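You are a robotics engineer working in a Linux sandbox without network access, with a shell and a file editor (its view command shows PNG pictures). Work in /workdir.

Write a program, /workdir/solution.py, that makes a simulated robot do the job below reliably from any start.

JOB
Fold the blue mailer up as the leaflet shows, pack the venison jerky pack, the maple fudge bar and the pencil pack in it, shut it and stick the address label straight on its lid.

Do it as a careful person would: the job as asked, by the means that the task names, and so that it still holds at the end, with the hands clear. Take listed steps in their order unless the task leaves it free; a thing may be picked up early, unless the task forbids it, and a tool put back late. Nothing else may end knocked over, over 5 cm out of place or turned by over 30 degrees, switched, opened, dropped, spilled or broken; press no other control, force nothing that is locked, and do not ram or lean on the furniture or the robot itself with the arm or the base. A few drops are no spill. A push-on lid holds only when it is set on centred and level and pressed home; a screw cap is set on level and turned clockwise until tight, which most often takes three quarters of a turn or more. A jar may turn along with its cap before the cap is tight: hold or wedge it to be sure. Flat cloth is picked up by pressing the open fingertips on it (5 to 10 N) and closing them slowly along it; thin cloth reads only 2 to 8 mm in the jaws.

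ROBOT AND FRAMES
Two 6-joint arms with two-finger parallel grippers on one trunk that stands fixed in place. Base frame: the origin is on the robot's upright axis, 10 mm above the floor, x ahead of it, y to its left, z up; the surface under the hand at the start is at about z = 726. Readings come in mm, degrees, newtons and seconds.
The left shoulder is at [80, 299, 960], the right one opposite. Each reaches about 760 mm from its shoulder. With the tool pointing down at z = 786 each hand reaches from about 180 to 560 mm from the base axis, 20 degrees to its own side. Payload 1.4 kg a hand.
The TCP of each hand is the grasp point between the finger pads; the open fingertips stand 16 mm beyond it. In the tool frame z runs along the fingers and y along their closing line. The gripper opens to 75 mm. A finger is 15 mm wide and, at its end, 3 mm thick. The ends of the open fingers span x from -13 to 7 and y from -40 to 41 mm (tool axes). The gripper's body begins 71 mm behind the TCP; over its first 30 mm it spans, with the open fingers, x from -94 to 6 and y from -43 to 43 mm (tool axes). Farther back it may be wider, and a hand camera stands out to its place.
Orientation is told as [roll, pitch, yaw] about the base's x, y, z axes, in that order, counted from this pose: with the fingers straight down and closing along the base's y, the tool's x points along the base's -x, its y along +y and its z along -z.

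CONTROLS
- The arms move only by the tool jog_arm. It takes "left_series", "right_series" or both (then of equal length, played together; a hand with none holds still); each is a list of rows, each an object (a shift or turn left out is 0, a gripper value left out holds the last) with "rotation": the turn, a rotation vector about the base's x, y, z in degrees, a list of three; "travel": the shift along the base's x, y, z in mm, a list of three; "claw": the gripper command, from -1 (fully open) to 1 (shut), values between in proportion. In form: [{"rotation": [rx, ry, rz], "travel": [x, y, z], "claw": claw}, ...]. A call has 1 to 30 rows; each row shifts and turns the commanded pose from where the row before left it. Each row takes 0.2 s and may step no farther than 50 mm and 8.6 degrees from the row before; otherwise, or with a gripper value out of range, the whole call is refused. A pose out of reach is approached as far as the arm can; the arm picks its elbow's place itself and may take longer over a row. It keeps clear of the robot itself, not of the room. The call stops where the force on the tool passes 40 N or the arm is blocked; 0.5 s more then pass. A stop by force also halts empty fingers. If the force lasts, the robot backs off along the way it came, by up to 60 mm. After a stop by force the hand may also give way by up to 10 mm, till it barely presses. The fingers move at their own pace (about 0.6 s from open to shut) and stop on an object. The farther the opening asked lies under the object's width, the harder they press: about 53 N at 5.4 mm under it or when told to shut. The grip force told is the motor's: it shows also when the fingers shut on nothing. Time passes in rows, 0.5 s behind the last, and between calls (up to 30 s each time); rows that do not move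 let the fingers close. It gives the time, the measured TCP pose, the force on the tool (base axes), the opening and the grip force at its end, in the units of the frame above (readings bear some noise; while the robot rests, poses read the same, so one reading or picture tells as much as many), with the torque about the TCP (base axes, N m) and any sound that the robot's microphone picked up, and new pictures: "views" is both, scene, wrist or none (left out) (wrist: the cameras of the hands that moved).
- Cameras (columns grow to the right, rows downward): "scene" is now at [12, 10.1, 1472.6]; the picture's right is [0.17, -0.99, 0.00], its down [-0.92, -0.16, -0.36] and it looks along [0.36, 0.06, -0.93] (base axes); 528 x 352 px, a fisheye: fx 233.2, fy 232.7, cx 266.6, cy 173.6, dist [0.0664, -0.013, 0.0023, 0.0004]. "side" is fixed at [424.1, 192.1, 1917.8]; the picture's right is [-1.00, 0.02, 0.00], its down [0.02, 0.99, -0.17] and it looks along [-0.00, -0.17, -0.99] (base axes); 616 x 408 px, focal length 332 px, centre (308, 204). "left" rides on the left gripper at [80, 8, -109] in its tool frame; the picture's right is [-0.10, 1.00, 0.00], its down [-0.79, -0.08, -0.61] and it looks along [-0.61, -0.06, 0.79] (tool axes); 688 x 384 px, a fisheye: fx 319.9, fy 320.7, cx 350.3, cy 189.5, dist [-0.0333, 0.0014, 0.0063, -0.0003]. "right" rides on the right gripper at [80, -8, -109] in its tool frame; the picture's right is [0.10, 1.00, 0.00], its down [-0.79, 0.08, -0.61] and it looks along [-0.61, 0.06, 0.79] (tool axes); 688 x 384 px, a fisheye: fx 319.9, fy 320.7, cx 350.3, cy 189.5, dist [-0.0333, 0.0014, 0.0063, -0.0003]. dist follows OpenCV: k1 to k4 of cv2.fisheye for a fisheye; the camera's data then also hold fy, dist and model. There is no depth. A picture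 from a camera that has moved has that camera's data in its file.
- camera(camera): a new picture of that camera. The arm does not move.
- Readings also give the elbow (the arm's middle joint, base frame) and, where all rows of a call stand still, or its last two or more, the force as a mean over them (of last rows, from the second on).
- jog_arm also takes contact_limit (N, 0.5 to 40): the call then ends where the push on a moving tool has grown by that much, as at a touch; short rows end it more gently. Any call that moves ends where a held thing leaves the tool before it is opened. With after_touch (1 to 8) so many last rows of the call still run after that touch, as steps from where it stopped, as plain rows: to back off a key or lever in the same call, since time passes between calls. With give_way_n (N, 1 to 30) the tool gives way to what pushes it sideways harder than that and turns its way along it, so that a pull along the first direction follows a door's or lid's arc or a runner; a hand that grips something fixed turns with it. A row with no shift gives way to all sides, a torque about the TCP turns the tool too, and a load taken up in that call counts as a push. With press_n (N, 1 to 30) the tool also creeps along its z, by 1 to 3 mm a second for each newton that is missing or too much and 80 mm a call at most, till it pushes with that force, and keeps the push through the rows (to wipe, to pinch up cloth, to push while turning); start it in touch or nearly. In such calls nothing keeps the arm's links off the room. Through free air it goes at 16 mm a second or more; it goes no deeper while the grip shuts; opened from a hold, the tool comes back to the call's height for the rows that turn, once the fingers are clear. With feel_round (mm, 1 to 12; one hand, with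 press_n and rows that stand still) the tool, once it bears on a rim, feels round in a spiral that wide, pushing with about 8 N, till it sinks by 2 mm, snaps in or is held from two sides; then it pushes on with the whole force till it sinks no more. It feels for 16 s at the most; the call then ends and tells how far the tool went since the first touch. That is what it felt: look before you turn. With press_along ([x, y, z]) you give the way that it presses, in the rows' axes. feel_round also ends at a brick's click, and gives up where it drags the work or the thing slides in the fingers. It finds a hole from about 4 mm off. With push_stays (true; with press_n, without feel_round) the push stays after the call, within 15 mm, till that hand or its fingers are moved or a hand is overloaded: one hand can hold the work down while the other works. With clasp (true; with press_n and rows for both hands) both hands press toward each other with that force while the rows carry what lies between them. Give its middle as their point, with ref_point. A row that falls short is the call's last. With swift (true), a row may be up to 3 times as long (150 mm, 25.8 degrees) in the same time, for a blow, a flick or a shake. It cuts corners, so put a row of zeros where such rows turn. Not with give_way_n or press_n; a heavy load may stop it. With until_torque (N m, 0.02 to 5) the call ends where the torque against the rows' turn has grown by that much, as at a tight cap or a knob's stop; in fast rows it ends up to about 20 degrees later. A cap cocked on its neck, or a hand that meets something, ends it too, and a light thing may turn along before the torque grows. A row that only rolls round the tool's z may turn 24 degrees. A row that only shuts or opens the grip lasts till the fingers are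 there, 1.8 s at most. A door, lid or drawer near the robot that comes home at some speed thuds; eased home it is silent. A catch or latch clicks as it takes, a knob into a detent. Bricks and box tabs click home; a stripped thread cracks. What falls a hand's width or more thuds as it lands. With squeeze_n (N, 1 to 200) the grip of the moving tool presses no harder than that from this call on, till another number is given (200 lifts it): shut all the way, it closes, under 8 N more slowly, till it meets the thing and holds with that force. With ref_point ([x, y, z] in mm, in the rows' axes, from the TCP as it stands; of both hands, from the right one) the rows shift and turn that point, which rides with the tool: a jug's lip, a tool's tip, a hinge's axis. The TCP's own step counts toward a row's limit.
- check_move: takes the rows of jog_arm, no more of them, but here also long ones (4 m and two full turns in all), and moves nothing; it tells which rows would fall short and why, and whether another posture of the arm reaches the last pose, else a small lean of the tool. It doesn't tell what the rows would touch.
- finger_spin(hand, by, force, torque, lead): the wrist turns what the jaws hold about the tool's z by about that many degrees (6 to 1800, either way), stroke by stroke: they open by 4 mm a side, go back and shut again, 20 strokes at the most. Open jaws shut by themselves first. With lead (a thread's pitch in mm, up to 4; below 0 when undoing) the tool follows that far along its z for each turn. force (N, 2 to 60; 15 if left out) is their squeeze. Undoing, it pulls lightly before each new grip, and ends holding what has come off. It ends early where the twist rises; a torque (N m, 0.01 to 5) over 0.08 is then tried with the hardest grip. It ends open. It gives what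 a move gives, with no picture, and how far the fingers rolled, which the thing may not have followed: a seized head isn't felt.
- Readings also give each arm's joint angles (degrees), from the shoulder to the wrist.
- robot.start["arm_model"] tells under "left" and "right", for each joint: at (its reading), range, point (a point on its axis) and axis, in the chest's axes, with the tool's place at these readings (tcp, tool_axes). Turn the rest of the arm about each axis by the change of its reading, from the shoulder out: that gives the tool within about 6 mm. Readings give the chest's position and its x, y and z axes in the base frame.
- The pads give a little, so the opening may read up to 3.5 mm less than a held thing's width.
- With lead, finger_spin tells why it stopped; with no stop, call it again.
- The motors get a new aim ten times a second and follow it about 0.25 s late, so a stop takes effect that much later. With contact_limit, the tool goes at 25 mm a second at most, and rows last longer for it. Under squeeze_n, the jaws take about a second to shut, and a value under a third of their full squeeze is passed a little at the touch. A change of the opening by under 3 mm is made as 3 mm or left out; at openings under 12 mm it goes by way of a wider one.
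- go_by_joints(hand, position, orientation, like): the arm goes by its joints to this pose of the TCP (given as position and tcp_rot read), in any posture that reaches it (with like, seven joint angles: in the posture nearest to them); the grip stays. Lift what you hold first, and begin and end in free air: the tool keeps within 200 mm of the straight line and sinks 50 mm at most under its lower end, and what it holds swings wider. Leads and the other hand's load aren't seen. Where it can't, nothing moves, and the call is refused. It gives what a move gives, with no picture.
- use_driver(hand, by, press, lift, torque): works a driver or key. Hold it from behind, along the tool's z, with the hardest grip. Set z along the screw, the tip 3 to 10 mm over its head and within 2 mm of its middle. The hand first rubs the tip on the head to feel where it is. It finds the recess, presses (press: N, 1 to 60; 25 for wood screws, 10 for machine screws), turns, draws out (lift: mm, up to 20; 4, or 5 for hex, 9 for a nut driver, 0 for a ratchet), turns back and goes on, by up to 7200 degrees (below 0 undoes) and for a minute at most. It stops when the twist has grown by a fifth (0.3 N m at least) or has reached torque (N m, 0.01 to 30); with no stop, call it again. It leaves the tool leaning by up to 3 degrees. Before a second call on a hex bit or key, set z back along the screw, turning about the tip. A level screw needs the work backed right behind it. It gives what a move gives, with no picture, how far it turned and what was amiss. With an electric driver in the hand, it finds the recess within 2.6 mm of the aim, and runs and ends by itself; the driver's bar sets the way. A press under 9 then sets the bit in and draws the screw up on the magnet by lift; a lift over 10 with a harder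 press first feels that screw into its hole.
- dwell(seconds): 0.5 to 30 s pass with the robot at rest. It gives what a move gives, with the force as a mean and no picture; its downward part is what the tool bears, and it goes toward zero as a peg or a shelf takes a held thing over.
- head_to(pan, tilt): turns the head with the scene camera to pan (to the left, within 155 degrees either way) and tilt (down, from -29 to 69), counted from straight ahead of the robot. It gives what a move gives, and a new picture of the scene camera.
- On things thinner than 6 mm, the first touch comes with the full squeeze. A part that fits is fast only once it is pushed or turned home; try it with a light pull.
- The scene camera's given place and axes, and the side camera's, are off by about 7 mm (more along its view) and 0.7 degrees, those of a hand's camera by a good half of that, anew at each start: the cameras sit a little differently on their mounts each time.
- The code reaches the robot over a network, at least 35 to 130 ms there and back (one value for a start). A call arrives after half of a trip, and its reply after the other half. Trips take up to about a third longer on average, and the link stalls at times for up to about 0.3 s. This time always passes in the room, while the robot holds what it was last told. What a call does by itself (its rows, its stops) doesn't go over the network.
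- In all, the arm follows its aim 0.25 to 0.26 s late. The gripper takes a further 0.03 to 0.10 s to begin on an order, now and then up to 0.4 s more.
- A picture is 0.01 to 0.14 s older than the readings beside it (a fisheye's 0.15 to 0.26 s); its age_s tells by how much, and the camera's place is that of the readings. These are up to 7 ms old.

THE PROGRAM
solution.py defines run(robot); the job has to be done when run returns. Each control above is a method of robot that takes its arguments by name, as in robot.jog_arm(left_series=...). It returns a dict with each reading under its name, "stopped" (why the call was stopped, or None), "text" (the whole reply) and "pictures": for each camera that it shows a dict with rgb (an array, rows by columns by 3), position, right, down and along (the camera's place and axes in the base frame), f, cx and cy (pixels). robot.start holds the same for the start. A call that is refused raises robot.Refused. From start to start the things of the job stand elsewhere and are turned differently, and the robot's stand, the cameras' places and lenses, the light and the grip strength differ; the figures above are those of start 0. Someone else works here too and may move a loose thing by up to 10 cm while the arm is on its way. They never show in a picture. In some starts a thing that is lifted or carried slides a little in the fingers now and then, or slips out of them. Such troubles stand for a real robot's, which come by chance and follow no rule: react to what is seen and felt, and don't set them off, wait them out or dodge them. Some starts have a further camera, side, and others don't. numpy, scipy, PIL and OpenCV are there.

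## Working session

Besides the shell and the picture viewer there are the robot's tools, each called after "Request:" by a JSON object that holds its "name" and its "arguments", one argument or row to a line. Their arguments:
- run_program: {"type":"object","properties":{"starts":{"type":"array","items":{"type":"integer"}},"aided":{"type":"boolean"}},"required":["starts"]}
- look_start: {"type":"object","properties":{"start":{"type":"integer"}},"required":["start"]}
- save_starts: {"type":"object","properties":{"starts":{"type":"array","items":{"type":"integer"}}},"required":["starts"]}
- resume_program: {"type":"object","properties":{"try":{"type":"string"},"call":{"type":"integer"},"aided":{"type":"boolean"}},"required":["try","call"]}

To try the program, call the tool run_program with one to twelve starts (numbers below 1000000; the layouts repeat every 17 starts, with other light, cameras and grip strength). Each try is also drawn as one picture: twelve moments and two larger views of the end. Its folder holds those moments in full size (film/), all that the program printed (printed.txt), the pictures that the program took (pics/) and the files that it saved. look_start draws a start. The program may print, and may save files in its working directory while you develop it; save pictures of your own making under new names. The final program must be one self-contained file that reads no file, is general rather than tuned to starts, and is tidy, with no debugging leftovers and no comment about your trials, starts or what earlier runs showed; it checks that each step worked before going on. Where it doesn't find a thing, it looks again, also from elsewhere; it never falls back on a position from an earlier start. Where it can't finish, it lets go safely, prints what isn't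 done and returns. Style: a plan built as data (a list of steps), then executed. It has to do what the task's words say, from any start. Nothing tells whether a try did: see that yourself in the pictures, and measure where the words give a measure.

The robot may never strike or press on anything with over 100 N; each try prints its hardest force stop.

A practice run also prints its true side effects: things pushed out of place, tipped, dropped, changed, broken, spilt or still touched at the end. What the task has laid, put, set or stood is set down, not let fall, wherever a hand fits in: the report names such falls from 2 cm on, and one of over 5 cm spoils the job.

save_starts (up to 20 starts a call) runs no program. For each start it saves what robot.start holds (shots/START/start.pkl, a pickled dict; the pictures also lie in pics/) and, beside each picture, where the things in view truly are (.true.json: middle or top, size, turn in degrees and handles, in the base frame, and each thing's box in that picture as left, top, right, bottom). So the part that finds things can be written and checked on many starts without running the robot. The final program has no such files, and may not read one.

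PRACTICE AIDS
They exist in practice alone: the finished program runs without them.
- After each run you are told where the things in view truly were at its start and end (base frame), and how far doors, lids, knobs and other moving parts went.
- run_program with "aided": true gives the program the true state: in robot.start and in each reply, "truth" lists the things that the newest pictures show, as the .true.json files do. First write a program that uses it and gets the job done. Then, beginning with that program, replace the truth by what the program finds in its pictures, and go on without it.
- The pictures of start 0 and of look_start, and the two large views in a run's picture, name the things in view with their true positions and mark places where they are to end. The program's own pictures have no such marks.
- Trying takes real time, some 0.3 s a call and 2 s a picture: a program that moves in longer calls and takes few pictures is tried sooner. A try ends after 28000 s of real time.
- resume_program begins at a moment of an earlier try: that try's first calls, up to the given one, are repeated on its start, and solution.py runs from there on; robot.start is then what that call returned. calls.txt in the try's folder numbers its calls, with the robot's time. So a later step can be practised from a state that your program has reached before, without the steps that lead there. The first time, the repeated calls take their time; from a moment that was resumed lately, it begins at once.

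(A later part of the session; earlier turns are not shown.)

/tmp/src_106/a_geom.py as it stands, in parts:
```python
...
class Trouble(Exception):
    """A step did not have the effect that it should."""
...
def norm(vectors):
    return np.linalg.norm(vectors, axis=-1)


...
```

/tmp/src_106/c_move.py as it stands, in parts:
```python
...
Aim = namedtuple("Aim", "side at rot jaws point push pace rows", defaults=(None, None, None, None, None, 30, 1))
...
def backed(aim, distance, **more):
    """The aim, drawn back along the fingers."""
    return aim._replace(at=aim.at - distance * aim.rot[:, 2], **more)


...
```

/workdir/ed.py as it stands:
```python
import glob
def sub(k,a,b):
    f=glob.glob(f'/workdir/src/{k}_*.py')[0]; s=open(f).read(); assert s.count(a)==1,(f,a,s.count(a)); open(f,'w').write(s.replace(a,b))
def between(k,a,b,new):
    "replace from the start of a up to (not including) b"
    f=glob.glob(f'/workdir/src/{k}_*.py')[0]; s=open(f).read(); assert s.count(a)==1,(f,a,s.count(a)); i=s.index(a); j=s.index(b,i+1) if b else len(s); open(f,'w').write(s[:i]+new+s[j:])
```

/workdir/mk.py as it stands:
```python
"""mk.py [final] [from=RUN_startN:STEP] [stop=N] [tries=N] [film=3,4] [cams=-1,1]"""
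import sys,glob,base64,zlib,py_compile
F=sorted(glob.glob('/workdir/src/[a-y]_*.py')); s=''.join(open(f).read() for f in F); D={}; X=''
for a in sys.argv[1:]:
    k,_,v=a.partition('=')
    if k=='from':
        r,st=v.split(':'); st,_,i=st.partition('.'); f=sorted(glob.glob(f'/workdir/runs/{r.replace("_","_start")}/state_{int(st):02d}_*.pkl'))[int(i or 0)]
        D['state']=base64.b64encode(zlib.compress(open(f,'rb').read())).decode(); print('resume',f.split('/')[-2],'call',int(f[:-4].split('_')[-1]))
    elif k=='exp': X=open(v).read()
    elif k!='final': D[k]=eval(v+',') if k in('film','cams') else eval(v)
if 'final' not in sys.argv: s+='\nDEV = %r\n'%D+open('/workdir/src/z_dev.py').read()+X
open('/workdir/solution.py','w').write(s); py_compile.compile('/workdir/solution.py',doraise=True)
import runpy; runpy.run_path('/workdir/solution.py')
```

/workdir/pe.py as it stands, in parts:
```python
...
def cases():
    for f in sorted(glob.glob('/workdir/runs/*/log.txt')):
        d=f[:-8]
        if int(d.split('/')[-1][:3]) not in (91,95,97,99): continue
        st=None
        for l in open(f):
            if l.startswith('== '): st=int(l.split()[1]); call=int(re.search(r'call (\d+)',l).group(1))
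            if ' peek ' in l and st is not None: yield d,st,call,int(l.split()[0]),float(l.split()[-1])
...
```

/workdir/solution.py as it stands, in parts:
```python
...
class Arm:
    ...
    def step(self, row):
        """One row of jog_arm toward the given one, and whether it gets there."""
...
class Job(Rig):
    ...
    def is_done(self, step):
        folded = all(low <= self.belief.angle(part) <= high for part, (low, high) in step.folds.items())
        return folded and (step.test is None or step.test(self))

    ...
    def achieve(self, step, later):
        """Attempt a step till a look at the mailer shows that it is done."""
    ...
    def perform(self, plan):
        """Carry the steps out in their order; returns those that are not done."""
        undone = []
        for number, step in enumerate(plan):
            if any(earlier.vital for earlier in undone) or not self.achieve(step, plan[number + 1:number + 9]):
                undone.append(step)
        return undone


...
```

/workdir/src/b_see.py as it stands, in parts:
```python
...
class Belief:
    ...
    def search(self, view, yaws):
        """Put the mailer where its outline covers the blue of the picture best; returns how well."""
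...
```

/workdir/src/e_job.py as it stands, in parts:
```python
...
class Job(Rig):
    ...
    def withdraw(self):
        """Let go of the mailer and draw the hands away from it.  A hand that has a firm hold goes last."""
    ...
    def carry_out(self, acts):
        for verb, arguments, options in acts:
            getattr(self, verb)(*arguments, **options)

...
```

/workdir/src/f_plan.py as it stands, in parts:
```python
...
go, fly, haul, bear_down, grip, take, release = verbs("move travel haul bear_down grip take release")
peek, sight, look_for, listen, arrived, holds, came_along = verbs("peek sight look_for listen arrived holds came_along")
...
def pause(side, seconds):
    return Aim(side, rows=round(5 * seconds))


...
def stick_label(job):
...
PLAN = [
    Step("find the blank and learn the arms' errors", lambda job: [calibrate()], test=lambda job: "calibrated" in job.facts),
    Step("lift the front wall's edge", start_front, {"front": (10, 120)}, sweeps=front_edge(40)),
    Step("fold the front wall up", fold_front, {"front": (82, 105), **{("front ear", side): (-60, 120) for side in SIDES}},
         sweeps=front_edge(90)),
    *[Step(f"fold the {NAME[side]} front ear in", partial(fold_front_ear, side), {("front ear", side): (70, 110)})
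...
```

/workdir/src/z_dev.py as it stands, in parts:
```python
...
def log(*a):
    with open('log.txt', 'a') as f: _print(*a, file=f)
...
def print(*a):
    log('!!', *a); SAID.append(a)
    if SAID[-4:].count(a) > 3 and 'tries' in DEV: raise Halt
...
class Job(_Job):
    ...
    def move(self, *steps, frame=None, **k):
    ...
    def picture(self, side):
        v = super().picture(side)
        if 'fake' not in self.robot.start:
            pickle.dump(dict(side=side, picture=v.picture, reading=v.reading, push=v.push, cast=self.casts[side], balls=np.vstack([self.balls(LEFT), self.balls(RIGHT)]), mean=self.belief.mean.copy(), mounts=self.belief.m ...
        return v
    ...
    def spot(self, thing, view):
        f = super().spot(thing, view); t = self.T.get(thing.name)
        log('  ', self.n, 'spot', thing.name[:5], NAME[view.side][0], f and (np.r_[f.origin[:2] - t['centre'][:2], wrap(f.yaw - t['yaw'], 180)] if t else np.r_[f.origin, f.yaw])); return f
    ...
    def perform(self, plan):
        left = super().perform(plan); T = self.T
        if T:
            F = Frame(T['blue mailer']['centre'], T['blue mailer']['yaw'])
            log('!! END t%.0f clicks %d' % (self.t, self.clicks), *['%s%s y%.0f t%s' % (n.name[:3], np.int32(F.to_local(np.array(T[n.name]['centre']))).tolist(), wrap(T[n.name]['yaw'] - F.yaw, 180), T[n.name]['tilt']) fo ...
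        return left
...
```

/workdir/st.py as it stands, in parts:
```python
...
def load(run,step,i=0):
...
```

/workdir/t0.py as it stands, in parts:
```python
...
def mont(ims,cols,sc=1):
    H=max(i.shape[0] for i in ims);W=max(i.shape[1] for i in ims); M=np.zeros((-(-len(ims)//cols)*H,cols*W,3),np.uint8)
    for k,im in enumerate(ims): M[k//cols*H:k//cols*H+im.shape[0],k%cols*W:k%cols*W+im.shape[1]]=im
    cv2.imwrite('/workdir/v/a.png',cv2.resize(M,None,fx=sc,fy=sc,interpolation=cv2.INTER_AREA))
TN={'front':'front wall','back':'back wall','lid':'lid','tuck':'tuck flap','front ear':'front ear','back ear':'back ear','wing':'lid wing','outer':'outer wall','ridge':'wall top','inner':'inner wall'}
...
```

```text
truly, at the end (base frame, mm): blue mailer middle [425.0, 20.0, 741.0], turned -84.0 degrees; venison jerky pack middle [433.0, 22.0, 751.0], turned -85.0 degrees; blue mailer inside top [429.0, 21.0, 743.0], turned -84.0 degrees; maple fudge bar middle [432.0, 22.0, 767.0], turned -84.0 degrees; pencil pack middle [434.0, 25.0, 783.0], turned -84.0 degrees; address label middle [427.0, -4.0, 814.0], turned -85.0 degrees; label feeder middle [391.0, -412.0, 777.0], turned -104.0 degrees; treat tray middle [460.0, 337.0, 744.0], turned 73.0 degrees; blue mailer left wall top middle [415.0, 115.0, 814.0], turned to 90.1 degrees (shut 90.0, open 0.0); blue mailer right wall top middle [435.0, -74.0, 814.0], turned to 91.0 degrees (shut 90.0, open 0.0); blue mailer left outer wall middle [415.0, 118.0, 778.0], turned to 89.6 degrees (shut 90.0, open 0.0); blue mailer right front ear middle [403.0, -78.0, 777.0], turned to 89.5 degrees (shut 90.0, open 0.0); blue mailer left lid wing middle [418.0, 107.0, 785.0], turned to 89.2 degrees (shut 90.0, open 0.0);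 blue mailer left back ear middle [447.0, 118.0, 776.0], turned to 89.5 degrees (shut 90.0, open 0.0); blue mailer left inner wall middle [416.0, 111.0, 778.0], turned to 89.4 degrees (shut 90.0, open 0.0); blue mailer left front ear middle [383.0, 111.0, 777.0], turned to 89.5 degrees (shut 90.0, open 0.0)
truly, parts that move: blue mailer front wall turns from 90 (shut) to 0 (open) degrees: 0 at the start, 0 to 148.6 on the way, 89.3 at the end; blue mailer left front ear turns from 90 (shut) to 0 (open) degrees: -0 at the start, -33.8 to 143.7 on the way, 89.5 at the end; blue mailer left outer wall turns from 90 (shut) to 0 (open) degrees: -0 at the start, -0 to 90.3 on the way, 89.6 at the end; blue mailer back wall turns from 90 (shut) to 0 (open) degrees: -0 at the start, -0.1 to 91 on the way, 91 at the end; blue mailer left wall top turns from 90 (shut) to 0 (open) degrees: 0 at the start, 0 to 94.3 on the way, 90.1 at the end; blue mailer right front ear turns from 90 (shut) to 0 (open) degrees: -0 at the start, -33.8 to 144 on the way, 89.5 at the end; blue mailer left back ear turns from 90 (shut) to 0 (open) degrees: 0 at the start, 0 to 146.5 on the way, 89.5 at the end; blue mailer right outer wall turns from 90 (shut) to 0 (open) degrees: -0 at the start, -0.1 to 90.3 on the way, 89.6 at the end

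start 5083: the program ran to its end; ended at 986 s after 482 calls; force stops 0; side effects: none; picture: runs/117_start5083/film.png
truly, at the start (base frame, mm): blue mailer middle [344.0, 66.0, 733.0], turned -126.0 degrees; venison jerky pack middle [338.0, 408.0, 744.0], turned -72.0 degrees; blue mailer inside top [347.0, 64.0, 735.0], turned -126.0 degrees; maple fudge bar middle [415.0, 430.0, 744.0], turned -74.0 degrees; pencil pack middle [492.0, 452.0, 744.0], turned -76.0 degrees; address label middle [300.0, -380.0, 807.0], turned -94.0 degrees; blue mailer right outer wall middle [265.0, -43.0, 733.0], turned to -0.0 degrees (shut 90.0, open 0.0); blue mailer right front ear middle [196.0, 23.0, 733.0], turned to -0.0 degrees (shut 90.0, open 0.0); blue mailer left front ear middle [338.0, 220.0, 733.0], turned to -0.0 degrees (shut 90.0, open 0.0); blue mailer front wall middle [266.0, 122.0, 733.0], turned to 0.0 degrees (shut 90.0, open 0.0); blue mailer right wall top middle [241.0, -76.0, 733.0], turned to 0.0 degrees (shut 90.0, open 0.0); blue mailer right back ear middle [349.0, -87.0, 733.0], turned to 0.0 degrees (shut 90.0, open 0.0); blue mailer left wall top middle [446.0, 208.0, 733.0], turned to 0.0 degrees (shut 90.0, open 0.0); blue mailer left inner wall middle [469.0, 240.0, 733.0], turned to 0.0 degrees (shut 90.0, open 0.0); blue mailer right inner wall middle [218.0, -107.0, 733.0], turned to 0.0 degrees (shut 90.0, open 0.0); treat tray middle [415.0, 430.0, 736.0], turned -74.0 degrees
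truly, at the end (base frame, mm): blue mailer middle [421.0, -6.0, 733.0], turned -78.0 degrees; venison jerky pack middle [426.0, 1.0, 743.0], turned 102.0 degrees; maple fudge bar middle [424.0, -3.0, 759.0], turned 102.0 degrees; pencil pack middle [423.0, -2.0, 775.0], turned 102.0 degrees; address label middle [424.0, -26.0, 805.0], turned -79.0 degrees; label feeder middle [340.0, -383.0, 769.0], turned -94.0 degrees; treat tray middle [415.0, 430.0, 736.0], turned -74.0 degrees; blue mailer left wall top middle [401.0, 87.0, 806.0], turned to 90.5 degrees (shut 90.0, open 0.0); blue mailer right wall top middle [441.0, -99.0, 806.0], turned to 90.0 degrees (shut 90.0, open 0.0); blue mailer left outer wall middle [401.0, 91.0, 770.0], turned to 89.6 degrees (shut 90.0, open 0.0); blue mailer left back ear middle [432.0, 94.0, 768.0], turned to 89.5 degrees (shut 90.0, open 0.0); blue mailer right front ear middle [408.0, -106.0, 769.0], turned to 89.5 degrees (shut 90.0, open 0.0); blue mailer left lid wing middle [404.0, 80.0, 777.0], turned to 89.2 degrees (shut 90.0, open 0.0); blue mailer left inner wall middle [402.0, 84.0, 770.0], turned to 89.0 degrees (shut 90.0, open 0.0); blue mailer right outer wall middle [441.0, -102.0, 770.0], turned to 89.6 degrees (shut 90.0, open 0.0); blue mailer left front ear middle [369.0, 80.0, 769.0], turned to 89.5 degrees (shut 90.0, open 0.0)
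truly, parts that move: blue mailer right outer wall turns from 90 (shut) to 0 (open) degrees: -0 at the start, -0 to 90.3 on the way, 89.6 at the end; blue mailer right front ear turns from 90 (shut) to 0 (open) degrees: -0 at the start, -39.1 to 143.8 on the way, 89.5 at the end; blue mailer left front ear turns from 90 (shut) to 0 (open) degrees: -0 at the start, -39.1 to 143.6 on the way, 89.5 at the end; blue mailer front wall turns from 90 (shut) to 0 (open) degrees: 0 at the start, 0 to 149.9 on the way, 89.3 at the end; blue mailer right wall top turns from 90 (shut) to 0 (open) degrees: 0 at the start, 0 to 98.7 on the way, 90 at the end; blue mailer right back ear turns from 90 (shut) to 0 (open) degrees: 0 at the start, 0 to 152.4 on the way, 89.5 at the end; blue mailer left wall top turns from 90 (shut) to 0 (open) degrees: 0 at the start, 0 to 92.8 on the way, 90.5 at the end; blue mailer left inner wall turns from 90 (shut) to 0 (open) degrees: 0 at the start, 0 to 110.8 on the way, 89 at the end

start 5092: the program ran to its end; ended at 960 s after 493 calls; force stops 0; side effects: none; picture: runs/117_start5092/film.png
truly, at the start (base frame, mm): blue mailer middle [424.0, -51.0, 734.0], turned -81.0 degrees; venison jerky pack middle [502.0, 322.0, 744.0], turned -91.0 degrees; blue mailer inside top [428.0, -50.0, 735.0], turned -81.0 degrees; maple fudge bar middle [582.0, 319.0, 744.0], turned -93.0 degrees; pencil pack middle [662.0, 315.0, 744.0], turned -95.0 degrees; address label middle [437.0, -421.0, 808.0], turned -116.0 degrees; blue mailer front wall middle [330.0, -66.0, 734.0], turned to 0.0 degrees (shut 90.0, open 0.0); blue mailer left front ear middle [312.0, 54.0, 734.0], turned to -0.0 degrees (shut 90.0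, open 0.0); blue mailer right front ear middle [351.0, -186.0, 734.0], turned to -0.0 degrees (shut 90.0, open 0.0); blue mailer left outer wall middle [402.0, 82.0, 734.0], turned to -0.0 degrees (shut 90.0, open 0.0); blue mailer right outer wall middle [446.0, -184.0, 734.0], turned to -0.0 degrees (shut 90.0, open 0.0); blue mailer left wall top middle [396.0, 121.0, 734.0], turned to 0.0 degrees (shut 90.0, open 0.0); blue mailer right wall top middle [452.0, -224.0, 734.0], turned to 0.0 degrees (shut 90.0, open 0.0); blue mailer back wall middle [519.0, -36.0, 734.0], turned to -0.0 degrees (shut 90.0, open 0.0); blue mailer left inner wall middle [390.0, 160.0, 734.0], turned to 0.0 degrees (shut 90.0, open 0.0); blue mailer right inner wall middle [459.0, -262.0, 734.0], turned to 0.0 degrees (shut 90.0, open 0.0)
truly, at the end (base frame, mm): blue mailer middle [422.0, -12.0, 734.0], turned -91.0 degrees; venison jerky pack middle [435.0, -9.0, 743.0], turned 89.0 degrees; blue mailer inside top [426.0, -12.0, 735.0], turned -91.0 degrees; maple fudge bar middle [433.0, -8.0, 759.0], turned 89.0 degrees; pencil pack middle [430.0, -12.0, 775.0], turned -92.0 degrees; address label middle [418.0, -34.0, 806.0], turned -92.0 degrees; label feeder middle [473.0, -438.0, 770.0], turned -116.0 degrees; blue mailer right wall top middle [420.0, -107.0, 807.0], turned to 90.8 degrees (shut 90.0, open 0.0); blue mailer left wall top middle [424.0, 83.0, 807.0], turned to 90.4 degrees (shut 90.0, open 0.0); treat tray middle [582.0, 319.0, 737.0], turned -93.0 degrees; blue mailer right outer wall middle [420.0, -111.0, 771.0], turned to 89.6 degrees (shut 90.0, open 0.0); blue mailer left outer wall middle [425.0, 87.0, 771.0], turned to 89.6 degrees (shut 90.0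, open 0.0); blue mailer left front ear middle [392.0, 84.0, 769.0], turned to 89.5 degrees (shut 90.0, open 0.0); blue mailer right front ear middle [387.0, -106.0, 769.0], turned to 89.5 degrees (shut 90.0, open 0.0); blue mailer right lid wing middle [422.0, -99.0, 777.0], turned to 89.2 degrees (shut 90.0, open 0.0); blue mailer right inner wall middle [420.0, -103.0, 771.0], turned to 88.7 degrees (shut 90.0, open 0.0)
truly, parts that move: blue mailer front wall turns from 90 (shut) to 0 (open) degrees: 0 at the start, 0 to 152.3 on the way, 89.3 at the end; blue mailer left front ear turns from 90 (shut) to 0 (open) degrees: -0 at the start, -48 to 143.2 on the way, 89.5 at the end; blue mailer right front ear turns from 90 (shut) to 0 (open) degrees: -0 at the start, -48 to 143.2 on the way, 89.5 at the end; blue mailer left outer wall turns from 90 (shut) to 0 (open) degrees: -0 at the start, -0 to 90.3 on the way, 89.6 at the end; blue mailer right outer wall turns from 90 (shut) to 0 (open) degrees: -0 at the start, -0 to 90.3 on the way, 89.6 at the end; blue mailer left wall top turns from 90 (shut) to 0 (open) degrees: 0 at the start, 0 to 98.4 on the way, 90.4 at the end; blue mailer right wall top turns from 90 (shut) to 0 (open) degrees: 0 at the start, 0 to 99 on the way, 90.8 at the end; blue mailer back wall turns from 90 (shut) to 0 (open) degrees: -0 at the start, -0 to 91 on the way, 91 at the end

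start 5015: the program ran to its end; ended at 959 s after 481 calls; force stops 0; side effects: none; picture: runs/117_start5015/film.png
truly, at the start (base frame, mm): blue mailer middle [344.0, 66.0, 737.0], turned -126.0 degrees; venison jerky pack middle [338.0, 408.0, 748.0], turned -72.0 degrees; blue mailer inside top [347.0, 64.0, 739.0], turned -126.0 degrees; maple fudge bar middle [415.0, 430.0, 748.0], turned -74.0 degrees; pencil pack middle [492.0, 452.0, 748.0], turned -76.0 degrees; address label middle [300.0, -380.0, 811.0], turned -94.0 degrees; blue mailer right outer wall middle [265.0, -43.0, 737.0], turned to -0.0 degrees (shut 90.0, open 0.0); blue mailer right front ear middle [196.0, 23.0, 737.0], turned to -0.0 degrees (shut 90.0, open 0.0); blue mailer front wall middle [266.0, 122.0, 737.0], turned to 0.0 degrees (shut 90.0, open 0.0); blue mailer right wall top middle [241.0, -76.0, 737.0], turned to 0.0 degrees (shut 90.0, open 0.0); blue mailer right back ear middle [349.0, -87.0, 737.0], turned to 0.0 degrees (shut 90.0, open 0.0); blue mailer right inner wall middle [218.0, -107.0, 737.0], turned to 0.0 degrees (shut 90.0, open 0.0); blue mailer back wall middle [421.0, 10.0, 737.0], turned to -0.0 degrees (shut 90.0, open 0.0); blue mailer left front ear middle [338.0, 220.0, 737.0], turned to -0.0 degrees (shut 90.0, open 0.0); blue mailer left outer wall middle [422.0, 176.0, 737.0], turned to -0.0 degrees (shut 90.0, open 0.0); blue mailer right lid wing middle [430.0, -137.0, 737.0], turned to 0.0 degrees (shut 90.0, open 0.0)
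truly, at the end (base frame, mm): blue mailer middle [417.0, -6.0, 737.0], turned -89.0 degrees; venison jerky pack middle [423.0, 0.0, 747.0], turned 91.0 degrees; blue mailer inside top [421.0, -6.0, 739.0], turned -89.0 degrees; maple fudge bar middle [422.0, 1.0, 763.0], turned 91.0 degrees; pencil pack middle [421.0, -2.0, 779.0], turned 91.0 degrees; address label middle [415.0, -26.0, 810.0], turned -90.0 degrees; label feeder middle [339.0, -383.0, 773.0], turned -93.0 degrees; treat tray middle [414.0, 430.0, 740.0], turned -74.0 degrees; blue mailer left wall top middle [415.0, 89.0, 810.0], turned to 86.0 degrees (shut 90.0, open 0.0); blue mailer right wall top middle [419.0, -101.0, 810.0], turned to 90.4 degrees (shut 90.0, open 0.0); blue mailer left outer wall middle [415.0, 93.0, 774.0], turned to 89.6 degrees (shut 90.0, open 0.0); blue mailer right outer wall middle [419.0, -104.0, 774.0], turned to 89.6 degrees (shut 90.0, open 0.0); blue mailer right front ear middle [386.0, -101.0, 773.0], turned to 89.5 degrees (shut 90.0, open 0.0); blue mailer left front ear middle [383.0, 89.0, 773.0], turned to 89.5 degrees (shut 90.0, open 0.0); blue mailer left inner wall middle [416.0, 86.0, 775.0], turned to 93.5 degrees (shut 90.0, open 0.0); blue mailer left lid wing middle [417.0, 82.0, 781.0], turned to 89.2 degrees (shut 90.0, open 0.0)
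truly, parts that move: blue mailer right outer wall turns from 90 (shut) to 0 (open) degrees: -0 at the start, -0 to 90.3 on the way, 89.6 at the end; blue mailer right front ear turns from 90 (shut) to 0 (open) degrees: -0 at the start, -41.3 to 143.4 on the way, 89.5 at the end; blue mailer front wall turns from 90 (shut) to 0 (open) degrees: 0 at the start, 0 to 150.6 on the way, 89.3 at the end; blue mailer right wall top turns from 90 (shut) to 0 (open) degrees: 0 at the start, 0 to 99.2 on the way, 90.4 at the end; blue mailer right back ear turns from 90 (shut) to 0 (open) degrees: 0 at the start, 0 to 146 on the way, 89.5 at the end; blue mailer right inner wall turns from 90 (shut) to 0 (open) degrees: 0 at the start, 0 to 103.7 on the way, 89 at the end; blue mailer back wall turns from 90 (shut) to 0 (open) degrees: -0 at the start, -0.1 to 91.8 on the way, 91 at the end; blue mailer left front ear turns from 90 (shut) to 0 (open) degrees: -0 at the start, -41.3 to 143.5 on the way, 89.5 at the end

start 5120: the program ran to its end; ended at 955 s after 470 calls; force stops 0; side effects: none; picture: runs/117_start5120/film.png
truly, at the start (base frame, mm): blue mailer middle [375.0, 26.0, 737.0], turned -102.0 degrees; venison jerky pack middle [339.0, 407.0, 748.0], turned -55.0 degrees; blue mailer inside top [379.0, 25.0, 739.0], turned -102.0 degrees; maple fudge bar middle [406.0, 450.0, 748.0], turned -57.0 degrees; pencil pack middle [473.0, 494.0, 748.0], turned -59.0 degrees; address label middle [373.0, -387.0, 811.0], turned -59.0 degrees; blue mailer right front ear middle [257.0, -72.0, 737.0], turned to -0.0 degrees (shut 90.0, open 0.0); blue mailer front wall middle [282.0, 47.0, 737.0], turned to 0.0 degrees (shut 90.0,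 open 0.0); blue mailer right outer wall middle [346.0, -106.0, 737.0], turned to -0.0 degrees (shut 90.0, open 0.0); blue mailer right wall top middle [337.0, -144.0, 737.0], turned to 0.0 degrees (shut 90.0, open 0.0); blue mailer right inner wall middle [329.0, -183.0, 737.0], turned to 0.0 degrees (shut 90.0, open 0.0); blue mailer left front ear middle [309.0, 165.0, 737.0], turned to -0.0 degrees (shut 90.0, open 0.0); blue mailer right back ear middle [441.0, -113.0, 737.0], turned to 0.0 degrees (shut 90.0, open 0.0); blue mailer back wall middle [468.0, 6.0, 737.0], turned to -0.0 degrees (shut 90.0, open 0.0); treat tray middle [406.0, 450.0, 740.0], turned -57.0 degrees; blue mailer left outer wall middle [404.0, 158.0, 737.0], turned to -0.0 degrees (shut 90.0, open 0.0)
truly, at the end (base frame, mm): blue mailer middle [434.0, -9.0, 737.0], turned -89.0 degrees; venison jerky pack middle [442.0, -5.0, 747.0], turned 91.0 degrees; blue mailer inside top [438.0, -9.0, 739.0], turned -89.0 degrees; maple fudge bar middle [442.0, -8.0, 763.0], turned 91.0 degrees; pencil pack middle [444.0, -9.0, 779.0], turned 91.0 degrees; address label middle [434.0, -34.0, 810.0], turned -89.0 degrees; label feeder middle [407.0, -365.0, 773.0], turned -59.0 degrees; treat tray middle [406.0, 450.0, 740.0], turned -57.0 degrees; blue mailer left wall top middle [431.0, 86.0, 810.0], turned to 91.1 degrees (shut 90.0, open 0.0); blue mailer right wall top middle [436.0, -104.0, 810.0], turned to 90.9 degrees (shut 90.0, open 0.0); blue mailer left outer wall middle [431.0, 90.0, 774.0], turned to 89.6 degrees (shut 90.0, open 0.0); blue mailer right outer wall middle [436.0, -107.0, 774.0], turned to 89.6 degrees (shut 90.0, open 0.0); blue mailer right front ear middle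 [403.0, -105.0, 773.0], turned to 89.5 degrees (shut 90.0, open 0.0); blue mailer left front ear middle [398.0, 85.0, 773.0], turned to 89.5 degrees (shut 90.0, open 0.0); blue mailer left lid wing middle [433.0, 79.0, 781.0], turned to 88.9 degrees (shut 90.0, open 0.0); blue mailer left inner wall middle [431.0, 83.0, 774.0], turned to 88.6 degrees (shut 90.0, open 0.0)
truly, parts that move: blue mailer right front ear turns from 90 (shut) to 0 (open) degrees: -0 at the start, -27.9 to 144.2 on the way, 89.5 at the end; blue mailer front wall turns from 90 (shut) to 0 (open) degrees: 0 at the start, 0 to 147.2 on the way, 89.3 at the end; blue mailer right outer wall turns from 90 (shut) to 0 (open) degrees: -0 at the start, -0 to 90.3 on the way, 89.6 at the end; blue mailer right wall top turns from 90 (shut) to 0 (open) degrees: 0 at the start, 0 to 99.1 on the way, 90.9 at the end; blue mailer right inner wall turns from 90 (shut) to 0 (open) degrees: 0 at the start, 0 to 104 on the way, 88.5 at the end; blue mailer left front ear turns from 90 (shut) to 0 (open) degrees: -0 at the start, -27.9 to 143.8 on the way, 89.5 at the end; blue mailer right back ear turns from 90 (shut) to 0 (open) degrees: 0 at the start, 0 to 146.6 on the way, 89.5 at the end; blue mailer back wall turns from 90 (shut) to 0 (open) degrees: -0 at the start, -0 to 91.5 on the way, 91 at the end
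```

```bash
cd /workdir; for d in runs/117_start*; do echo "$d"; grep '!!' $d/log.txt | cut -c1-200; grep 'spot.*None' $d/log.txt | tr -s ' ' | tr '\n' ';' | cut -c1-300; echo; done
```

```text
runs/117_start3029
!! label width 0.1
!! END t920 clicks 2 ven[-2, 9, 9] y0 t0 map[-2, 8, 25] y0 t0 pen[-2, 10, 41] y0 t0 add[28, 1, 72] y0 t2
 448 spot addre r None;

runs/117_start3032
!! label width 0.4
!! END t964 clicks 2 ven[0, 9, 9] y0 t0 map[0, 8, 25] y0 t0 pen[4, 6, 41] y-1 t0 add[24, -3, 72] y-1 t2
 472 spot addre r None;

runs/117_start3033
!! label width 0.3
!! END t1044 clicks 2 ven[-2, 8, 9] y0 t0 map[0, 9, 25] y0 t0 pen[1, 7, 41] y0 t0 add[24, -5, 72] y-1 t2
 485 spot addre r None;

runs/117_start5014
!! label width 0.2
!! END t1013 clicks 2 ven[-1, 8, 10] y-1 t0 map[-1, 7, 26] y0 t0 pen[-4, 9, 42] y0 t0 add[24, 0, 73] y-1 t2
 59 spot addre s None; 476 spot addre r None;

runs/117_start5015
!! settle right 263 [-19.8  -4.6 -12.7]
!! label width 0.2
!! END t959 clicks 2 ven[-5, 6, 10] y0 t0 map[-6, 5, 26] y0 t0 pen[-3, 4, 42] y0 t0 add[19, -2, 73] y-1 t2

runs/117_start5035
!! label width 0.2
!! END t1081 clicks 2 ven[0, 8, 10] y0 t0 map[0, 6, 26] y0 t0 pen[-1, 7, 42] y0 t0 add[26, -1, 73] y-1 t2
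 489 spot addre r None;

runs/117_start5060
!! label width 0.3
!! END t880 clicks 2 ven[0, 5, 9] y0 t0 map[2, 4, 25] y0 t0 pen[1, 6, 41] y0 t0 add[25, -1, 72] y-1 t2
 430 spot addre r None;

runs/117_start5083
!! label width 0.3
!! END t986 clicks 2 ven[-5, 6, 10] y0 t0 map[-2, 3, 26] y0 t0 pen[-3, 2, 42] y0 t0 add[20, -1, 72] y-1 t2
 461 spot addre r None;

runs/117_start5092
!! pack the maple fudge bar: the maple fudge bar is not where it was
!! label width 0.2
!! END t960 clicks 2 ven[-3, 12, 9] y0 t0 map[-4, 10, 25] y0 t0 pen[0, 7, 41] y-1 t0 add[22, -3, 72] y-1 t2
 305 spot maple l None; 344 spot venis s None; 472 spot addre r None;

runs/117_start5120
!! label width 0.2
!! END t955 clicks 2 ven[-3, 8, 10] y0 t0 map[0, 8, 26] y0 t0 pen[0, 9, 42] y0 t0 add[24, 0, 73] y0 t2
 449 spot addre r None;
```

```bash
cd /workdir && grep 'spot addre' runs/117_start5015/log.txt; n=$(grep 'spot addre' runs/117_start5015/log.txt | tail -1 | awk '{print $1}'); cat > /tmp/pv.py <<'E'
import sys,pickle,cv2,numpy as np
cols=int(sys.argv[1]); sc=float(sys.argv[2]); tiles=[]
for a in sys.argv[3:]:
    r,n=a.split(':'); im=pickle.load(open('/workdir/runs/'+r.replace('_','_start')+f'/p{n[:-1]}_{n[-1]}.pkl','rb'))['picture']['rgb'][...,::-1]
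    t=np.zeros((384,688,3),np.uint8); t[:im.shape[0],:im.shape[1]]=im
    t=cv2.resize(t,None,fx=sc,fy=sc,interpolation=cv2.INTER_AREA); cv2.putText(t,a,(4,16),0,0.5,(0,0,255),2); tiles.append(t)
while len(tiles)%cols: tiles.append(np.zeros_like(tiles[0]))
cv2.imwrite('/workdir/v/a.png',np.vstack([np.hstack(tiles[i:i+cols]) for i in range(0,len(tiles),cols)]))
E
./py /tmp/pv.py 3 0.7 117_5015:${n}r 117_5083:461r 117_3029:448r
```

```text
   59 spot addre s [2.5 1.3 0.1]
   452 spot addre r [-6.  -5.1  0.7]
   454 spot addre r [-5.9 -5.5  1.3]
   460 spot addre r [-60.9 -85.9  -9.5]
```

View /workdir/v/a.png

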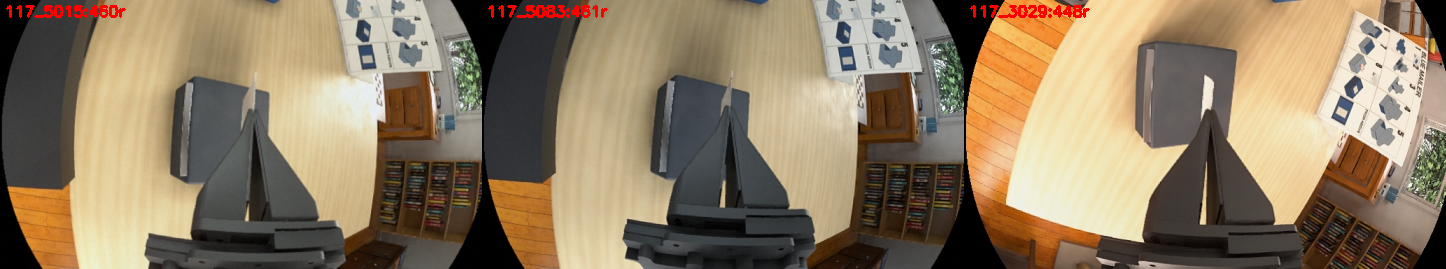

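```bash
cd /workdir && cat > exp/miss.py <<'E'

def experiment(job):
    job.doubted = []
    acts = stick_label(job)
    k = [a.verb for a in acts].index('take')
    job.carry_out(acts[:2])
    thing, aim, frame = acts[k].arguments[:3]
    job.move(aim._replace(at=np.array([0, 0, 100]), jaws=0), pause(aim.side, 1), frame=frame)
    job.carry_out([acts[k]])
    try: job.came_along(); print('MISSED')
    except Trouble as t: print('ok', t)
    job.views = None; job.withdraw()
    print(job.perform(PLAN[21:]))
E
python3 mk.py from=117_5015:21 exp=exp/miss.py
```

```text
resume 117_start5015 call 450
```

Request:
{"name": "resume_program", "arguments": {
  "try": "117_start5015",
  "call": 450,
  "aided": true
}}

```text
start 5015: the program ran to its end; ended at 1019 s after 64 calls; force stops 0; side effects: none; picture: runs/118_start5015/film.png
truly, at the start (base frame, mm): blue mailer middle [344.0, 66.0, 737.0], turned -126.0 degrees; venison jerky pack middle [338.0, 408.0, 748.0], turned -72.0 degrees; blue mailer inside top [347.0, 64.0, 739.0], turned -126.0 degrees; maple fudge bar middle [415.0, 430.0, 748.0], turned -74.0 degrees; pencil pack middle [492.0, 452.0, 748.0], turned -76.0 degrees; address label middle [300.0, -380.0, 811.0], turned -94.0 degrees; blue mailer right outer wall middle [265.0, -43.0, 737.0], turned to -0.0 degrees (shut 90.0, open 0.0); blue mailer right front ear middle [196.0, 23.0, 737.0], turned to -0.0 degrees (shut 90.0, open 0.0); blue mailer front wall middle [266.0, 122.0, 737.0], turned to 0.0 degrees (shut 90.0, open 0.0); blue mailer right wall top middle [241.0, -76.0, 737.0], turned to 0.0 degrees (shut 90.0, open 0.0); blue mailer right back ear middle [349.0, -87.0, 737.0], turned to 0.0 degrees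 (shut 90.0, open 0.0); blue mailer right inner wall middle [218.0, -107.0, 737.0], turned to 0.0 degrees (shut 90.0, open 0.0); blue mailer back wall middle [421.0, 10.0, 737.0], turned to -0.0 degrees (shut 90.0, open 0.0); blue mailer left front ear middle [338.0, 220.0, 737.0], turned to -0.0 degrees (shut 90.0, open 0.0); blue mailer left outer wall middle [422.0, 176.0, 737.0], turned to -0.0 degrees (shut 90.0, open 0.0); blue mailer right lid wing middle [430.0, -137.0, 737.0], turned to 0.0 degrees (shut 90.0, open 0.0)
truly, at the end (base frame, mm): blue mailer middle [417.0, -6.0, 737.0], turned -89.0 degrees; venison jerky pack middle [423.0, 0.0, 747.0], turned 91.0 degrees; blue mailer inside top [421.0, -6.0, 739.0], turned -89.0 degrees; maple fudge bar middle [422.0, 1.0, 763.0], turned 91.0 degrees; pencil pack middle [421.0, -2.0, 779.0], turned 91.0 degrees; address label middle [415.0, -27.0, 810.0], turned -91.0 degrees; label feeder middle [340.0, -383.0, 773.0], turned -94.0 degrees; treat tray middle [414.0, 430.0, 740.0], turned -74.0 degrees; blue mailer left wall top middle [415.0, 89.0, 810.0], turned to 86.0 degrees (shut 90.0, open 0.0); blue mailer right wall top middle [419.0, -101.0, 810.0], turned to 90.4 degrees (shut 90.0, open 0.0); blue mailer left outer wall middle [415.0, 93.0, 774.0], turned to 89.6 degrees (shut 90.0, open 0.0); blue mailer right outer wall middle [419.0, -104.0, 774.0], turned to 89.6 degrees (shut 90.0, open 0.0); blue mailer left front ear middle [383.0, 89.0, 773.0], turned to 89.5 degrees (shut 90.0, open 0.0); blue mailer right front ear middle [386.0, -101.0, 773.0], turned to 89.5 degrees (shut 90.0, open 0.0); blue mailer left inner wall middle [416.0, 86.0, 775.0], turned to 93.5 degrees (shut 90.0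, open 0.0); blue mailer left lid wing middle [417.0, 82.0, 781.0], turned to 89.2 degrees (shut 90.0, open 0.0)
truly, parts that move: blue mailer right outer wall turns from 90 (shut) to 0 (open) degrees: -0 at the start, -0 to 90.3 on the way, 89.6 at the end; blue mailer right front ear turns from 90 (shut) to 0 (open) degrees: -0 at the start, -41.3 to 143.4 on the way, 89.5 at the end; blue mailer front wall turns from 90 (shut) to 0 (open) degrees: 0 at the start, 0 to 150.6 on the way, 89.4 at the end; blue mailer right wall top turns from 90 (shut) to 0 (open) degrees: 0 at the start, 0 to 99.2 on the way, 90.4 at the end; blue mailer right back ear turns from 90 (shut) to 0 (open) degrees: 0 at the start, 0 to 146 on the way, 89.5 at the end; blue mailer right inner wall turns from 90 (shut) to 0 (open) degrees: 0 at the start, 0 to 103.7 on the way, 89 at the end; blue mailer back wall turns from 90 (shut) to 0 (open) degrees: -0 at the start, -0.1 to 91.8 on the way, 90.9 at the end; blue mailer left front ear turns from 90 (shut) to 0 (open) degrees: -0 at the start, -41.3 to 143.5 on the way, 89.5 at the end
```

```bash
cd /workdir && d=$(ls -d runs/*_start5015 | tail -1); echo $d; grep '!!\|spot\|Error\|File' $d/log.txt | cut -c1-200
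```

```text
runs/118_start5015
   452 spot addre r [-5.9 -5.5  0.8]
!! label width 0.0
   455 spot addre r [-46.9 -86.5  -9.5]
!! MISSED
   485 spot addre r [-6.2 -5.6  0.7]
   487 spot addre r [-5.3 -5.6  1.6]
!! label width 0.2
   493 spot addre r [-61.7 -85.4  -9.1]
!! END t1018 clicks 2 ven[-5, 6, 10] y0 t0 map[-6, 5, 26] y0 t0 pen[-3, 4, 42] y0 t0 add[20, -2, 73] y-2 t2
!! []
```

```bash
cd /workdir && cat > /tmp/e1.py <<'E'
from ed import *
between('e','''    def came_along(self):''','''    def release(self, aim):''','''    def came_along(self):
        """The jaws may read nothing on a thin thing; a look at the place that it was taken from tells then."""
        thing, aim, frame = self.taken
        if self.arms[aim.side].opening > 0:
            return
        self.move(backed(aim, 120, jaws=0, pace=15), Aim(aim.side, rows=2), frame=frame)
        seen = self.spot(thing, self.picture(aim.side))
        if seen and norm(seen.origin - frame.origin) < 20:
            self.taken = None
            raise Trouble(f"the {thing.name} has stayed where it was")

''')
E
./py /tmp/e1.py; python3 mk.py from=117_5015:21 exp=exp/miss.py
```

```text
resume 117_start5015 call 450
```

Request:
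{"name": "resume_program", "arguments": {
  "try": "117_start5015",
  "call": 450,
  "aided": true
}}

```text
start 5015: the program ran to its end; ended at 991 s after 47 calls; force stops 0; side effects: none; picture: runs/119_start5015/film.png
truly, at the start (base frame, mm): blue mailer middle [344.0, 66.0, 737.0], turned -126.0 degrees; venison jerky pack middle [338.0, 408.0, 748.0], turned -72.0 degrees; blue mailer inside top [347.0, 64.0, 739.0], turned -126.0 degrees; maple fudge bar middle [415.0, 430.0, 748.0], turned -74.0 degrees; pencil pack middle [492.0, 452.0, 748.0], turned -76.0 degrees; address label middle [300.0, -380.0, 811.0], turned -94.0 degrees; blue mailer right outer wall middle [265.0, -43.0, 737.0], turned to -0.0 degrees (shut 90.0, open 0.0); blue mailer right front ear middle [196.0, 23.0, 737.0], turned to -0.0 degrees (shut 90.0, open 0.0); blue mailer front wall middle [266.0, 122.0, 737.0], turned to 0.0 degrees (shut 90.0, open 0.0); blue mailer right wall top middle [241.0, -76.0, 737.0], turned to 0.0 degrees (shut 90.0, open 0.0); blue mailer right back ear middle [349.0, -87.0, 737.0], turned to 0.0 degrees (shut 90.0, open 0.0); blue mailer right inner wall middle [218.0, -107.0, 737.0], turned to 0.0 degrees (shut 90.0, open 0.0); blue mailer back wall middle [421.0, 10.0, 737.0], turned to -0.0 degrees (shut 90.0, open 0.0); blue mailer left front ear middle [338.0, 220.0, 737.0], turned to -0.0 degrees (shut 90.0, open 0.0); blue mailer left outer wall middle [422.0, 176.0, 737.0], turned to -0.0 degrees (shut 90.0, open 0.0); blue mailer right lid wing middle [430.0, -137.0, 737.0], turned to 0.0 degrees (shut 90.0, open 0.0)
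truly, at the end (base frame, mm): address label middle [418.0, -30.0, 810.0], turned -89.0 degrees; label feeder middle [340.0, -383.0, 773.0], turned -94.0 degrees; treat tray middle [414.0, 430.0, 740.0], turned -74.0 degrees; blue mailer right wall top middle [419.0, -101.0, 810.0], turned to 90.4 degrees (shut 90.0, open 0.0); blue mailer left wall top middle [415.0, 89.0, 810.0], turned to 86.0 degrees (shut 90.0, open 0.0); blue mailer right outer wall middle [419.0, -104.0, 774.0], turned to 89.6 degrees (shut 90.0, open 0.0); blue mailer left outer wall middle [415.0, 93.0, 774.0], turned to 89.6 degrees (shut 90.0, open 0.0); blue mailer right inner wall middle [418.0, -97.0, 774.0], turned to 89.0 degrees (shut 90.0, open 0.0); blue mailer left lid wing middle [417.0, 82.0, 781.0], turned to 89.2 degrees (shut 90.0, open 0.0); blue mailer lid middle [417.0, -6.0, 808.0], turned to 91.3 degrees (shut 90.0, open 0.0); blue mailer front wall middle [358.0, -7.0, 773.0], turned to 89.3 degrees (shut 90.0, open 0.0); blue mailer back wall middle [475.0, -5.0, 774.0], turned to 91.0 degrees (shut 90.0, open 0.0)
truly, parts that move: blue mailer right outer wall turns from 90 (shut) to 0 (open) degrees: -0 at the start, -0 to 89.6 on the way, 89.6 at the end; blue mailer right front ear turns from 90 (shut) to 0 (open) degrees: -0 at the start, -0 to -0 on the way, -0 at the end; blue mailer front wall turns from 90 (shut) to 0 (open) degrees: 0 at the start, 0 to 89.3 on the way, 89.3 at the end; blue mailer right wall top turns from 90 (shut) to 0 (open) degrees: 0 at the start, 0 to 90.4 on the way, 90.4 at the end; blue mailer right back ear turns from 90 (shut) to 0 (open) degrees: 0 at the start, 0 to 0 on the way, 0 at the end; blue mailer right inner wall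 turns from 90 (shut) to 0 (open) degrees: 0 at the start, 0 to 89 on the way, 89 at the end; blue mailer back wall turns from 90 (shut) to 0 (open) degrees: -0 at the start, -0 to 91 on the way, 91 at the end; blue mailer left front ear turns from 90 (shut) to 0 (open) degrees: -0 at the start, -0 to -0 on the way, -0 at the end
```

```bash
cd /workdir && d=$(ls -d runs/*_start5015 | tail -1); echo $d; grep '!!\|spot\|Error\|File' $d/log.txt | cut -c1-200
```

```text
runs/119_start5015
   452 spot addre r [-5.5 -5.2  0.4]
!! label width 0.0
   456 spot addre r [-6.8 -5.4  0.6]
!! ok the address label has stayed where it was
   466 spot addre r [-6.2 -5.1  0.6]
   468 spot addre r [-6.3 -5.4  1.5]
!! label width 0.2
   475 spot addre r None
!! END t990 clicks 2 ven[-5, 6, 10] y0 t0 map[-6, 4, 26] y0 t0 pen[-3, 4, 42] y0 t0 add[24, 0, 73] y0 t2
!! []
```

```bash
cd /workdir && grep -n "ONE_CARD\|grip(\|holds(" src/[ef]_*.py | cut -c1-190; python3 - <<'E'
import glob,re,collections
c=collections.defaultdict(collections.Counter)
for f in glob.glob('/workdir/runs/*/log.txt'):
    if int(f.split('/')[3][:3])<82: continue
    st=None; seen=set()
    for l in open(f):
        if l.startswith('=='): st=int(l.split()[1])
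        m=re.search(r' g ([\d.]+)',l)
        if m and 0<float(m[1])<9.5 and (st,m[1]) not in seen: seen.add((st,m[1])); c[st][float(m[1])]+=1
for st in sorted(k for k in c if k is not None): print(st,sorted(c[st].items())[:9])
E
```

```text
src/e_job.py:384:            self.grip(walls, 200, (5, 13), "a side wall")
src/e_job.py:429:    def holds(self, side, widths, what):
src/e_job.py:434:    def grip(self, sides, squeeze, widths, what, jaws=0):
src/e_job.py:448:            self.holds(side, widths, what)
src/e_job.py:452:        self.grip([aim.side], squeeze, widths, f"the {thing.name}")
src/f_plan.py:8:ONE_CARD, ONE_LABEL = (0.7, 9), (0, 3)
src/f_plan.py:109:            go(holding(first, jaws=14, rows=4)), grip([side], 12, ONE_CARD, "the ear"),
src/f_plan.py:145:            go(crank(side, angle, lean, pace=15)), grip([side], 200, ONE_CARD, "the back ear")]
src/f_plan.py:223:                holds(RIGHT, ONE_CARD, "the back ear"), expect({("outer", LEFT): 9, "back": 86}), peek(LEFT, HEAD)]
src/f_plan.py:241:            go(at_wall(LEFT, 95, 35, pace=20)), grip([LEFT], 200, (5, 13), "the left wall"),
src/f_plan.py:287:    still_held = holds(side, grip_widths(pack), f"the {pack.name}")
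src/f_plan.py:391:            go(wings(0, lid, pace=12)), grip(SIDES, 200, ONE_CARD, "the lid's wing"),
2 [(0.1, 1)]
3 [(2.2, 2), (2.3, 12), (2.4, 25), (2.5, 17), (2.6, 20), (2.7, 10), (2.8, 3), (2.9, 1)]
4 [(2.2, 10), (2.3, 9), (2.4, 22), (2.5, 12), (2.6, 27), (2.7, 9), (2.8, 4), (2.9, 1)]
9 [(1.9, 8), (2.0, 36), (2.1, 32), (2.2, 40), (2.3, 5), (2.4, 1), (8.5, 4), (8.6, 19), (8.7, 16)]
11 [(8.5, 6), (8.6, 44), (8.7, 29), (8.8, 44), (8.9, 17), (9.0, 10), (9.1, 1), (9.3, 1), (9.4, 8)]
12 [(8.5, 1)]
14 [(0.9, 1)]
15 [(3.1, 1)]
16 [(1.9, 4), (2.0, 32), (2.1, 29), (2.2, 31), (8.6, 16), (8.7, 14), (8.8, 44), (8.9, 13), (9.0, 9)]
21 [(0.1, 1), (0.2, 31), (0.3, 45), (0.4, 12)]
```

```bash
cd /workdir && cat > /tmp/e1.py <<'E'
from ed import *
sub('e','''            if any(earlier.vital for earlier in undone) or not self.achieve(step, plan[number + 1:number + 9]):
                undone.append(step)
''','''            if any(earlier.vital for earlier in undone):
                done = step.test is None and self.is_done(step)
            else:
                done = self.achieve(step, plan[number + 1:number + 9])
            if not done:
                undone.append(step)
''')
E
./py /tmp/e1.py; python3 mk.py final && cp solution.py /tmp/solution_final_v4.py && rm -rf /tmp/src_120 && cp -r src /tmp/src_120; diff /tmp/solution_final_v3.py solution.py | grep -c '^[<>]'; wc -l solution.py; grep -n "truth\|open(\|pickle\|DEV\|imwrite" solution.py; python3 -m pyflakes solution.py 2>&1 | head
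```

```text
66
2247 solution.py
557:        """The mm that a posture leaves to the joints' ends and to the robot's body, in truth and as the robot reads it."""
python3.13: No module named pyflakes
```

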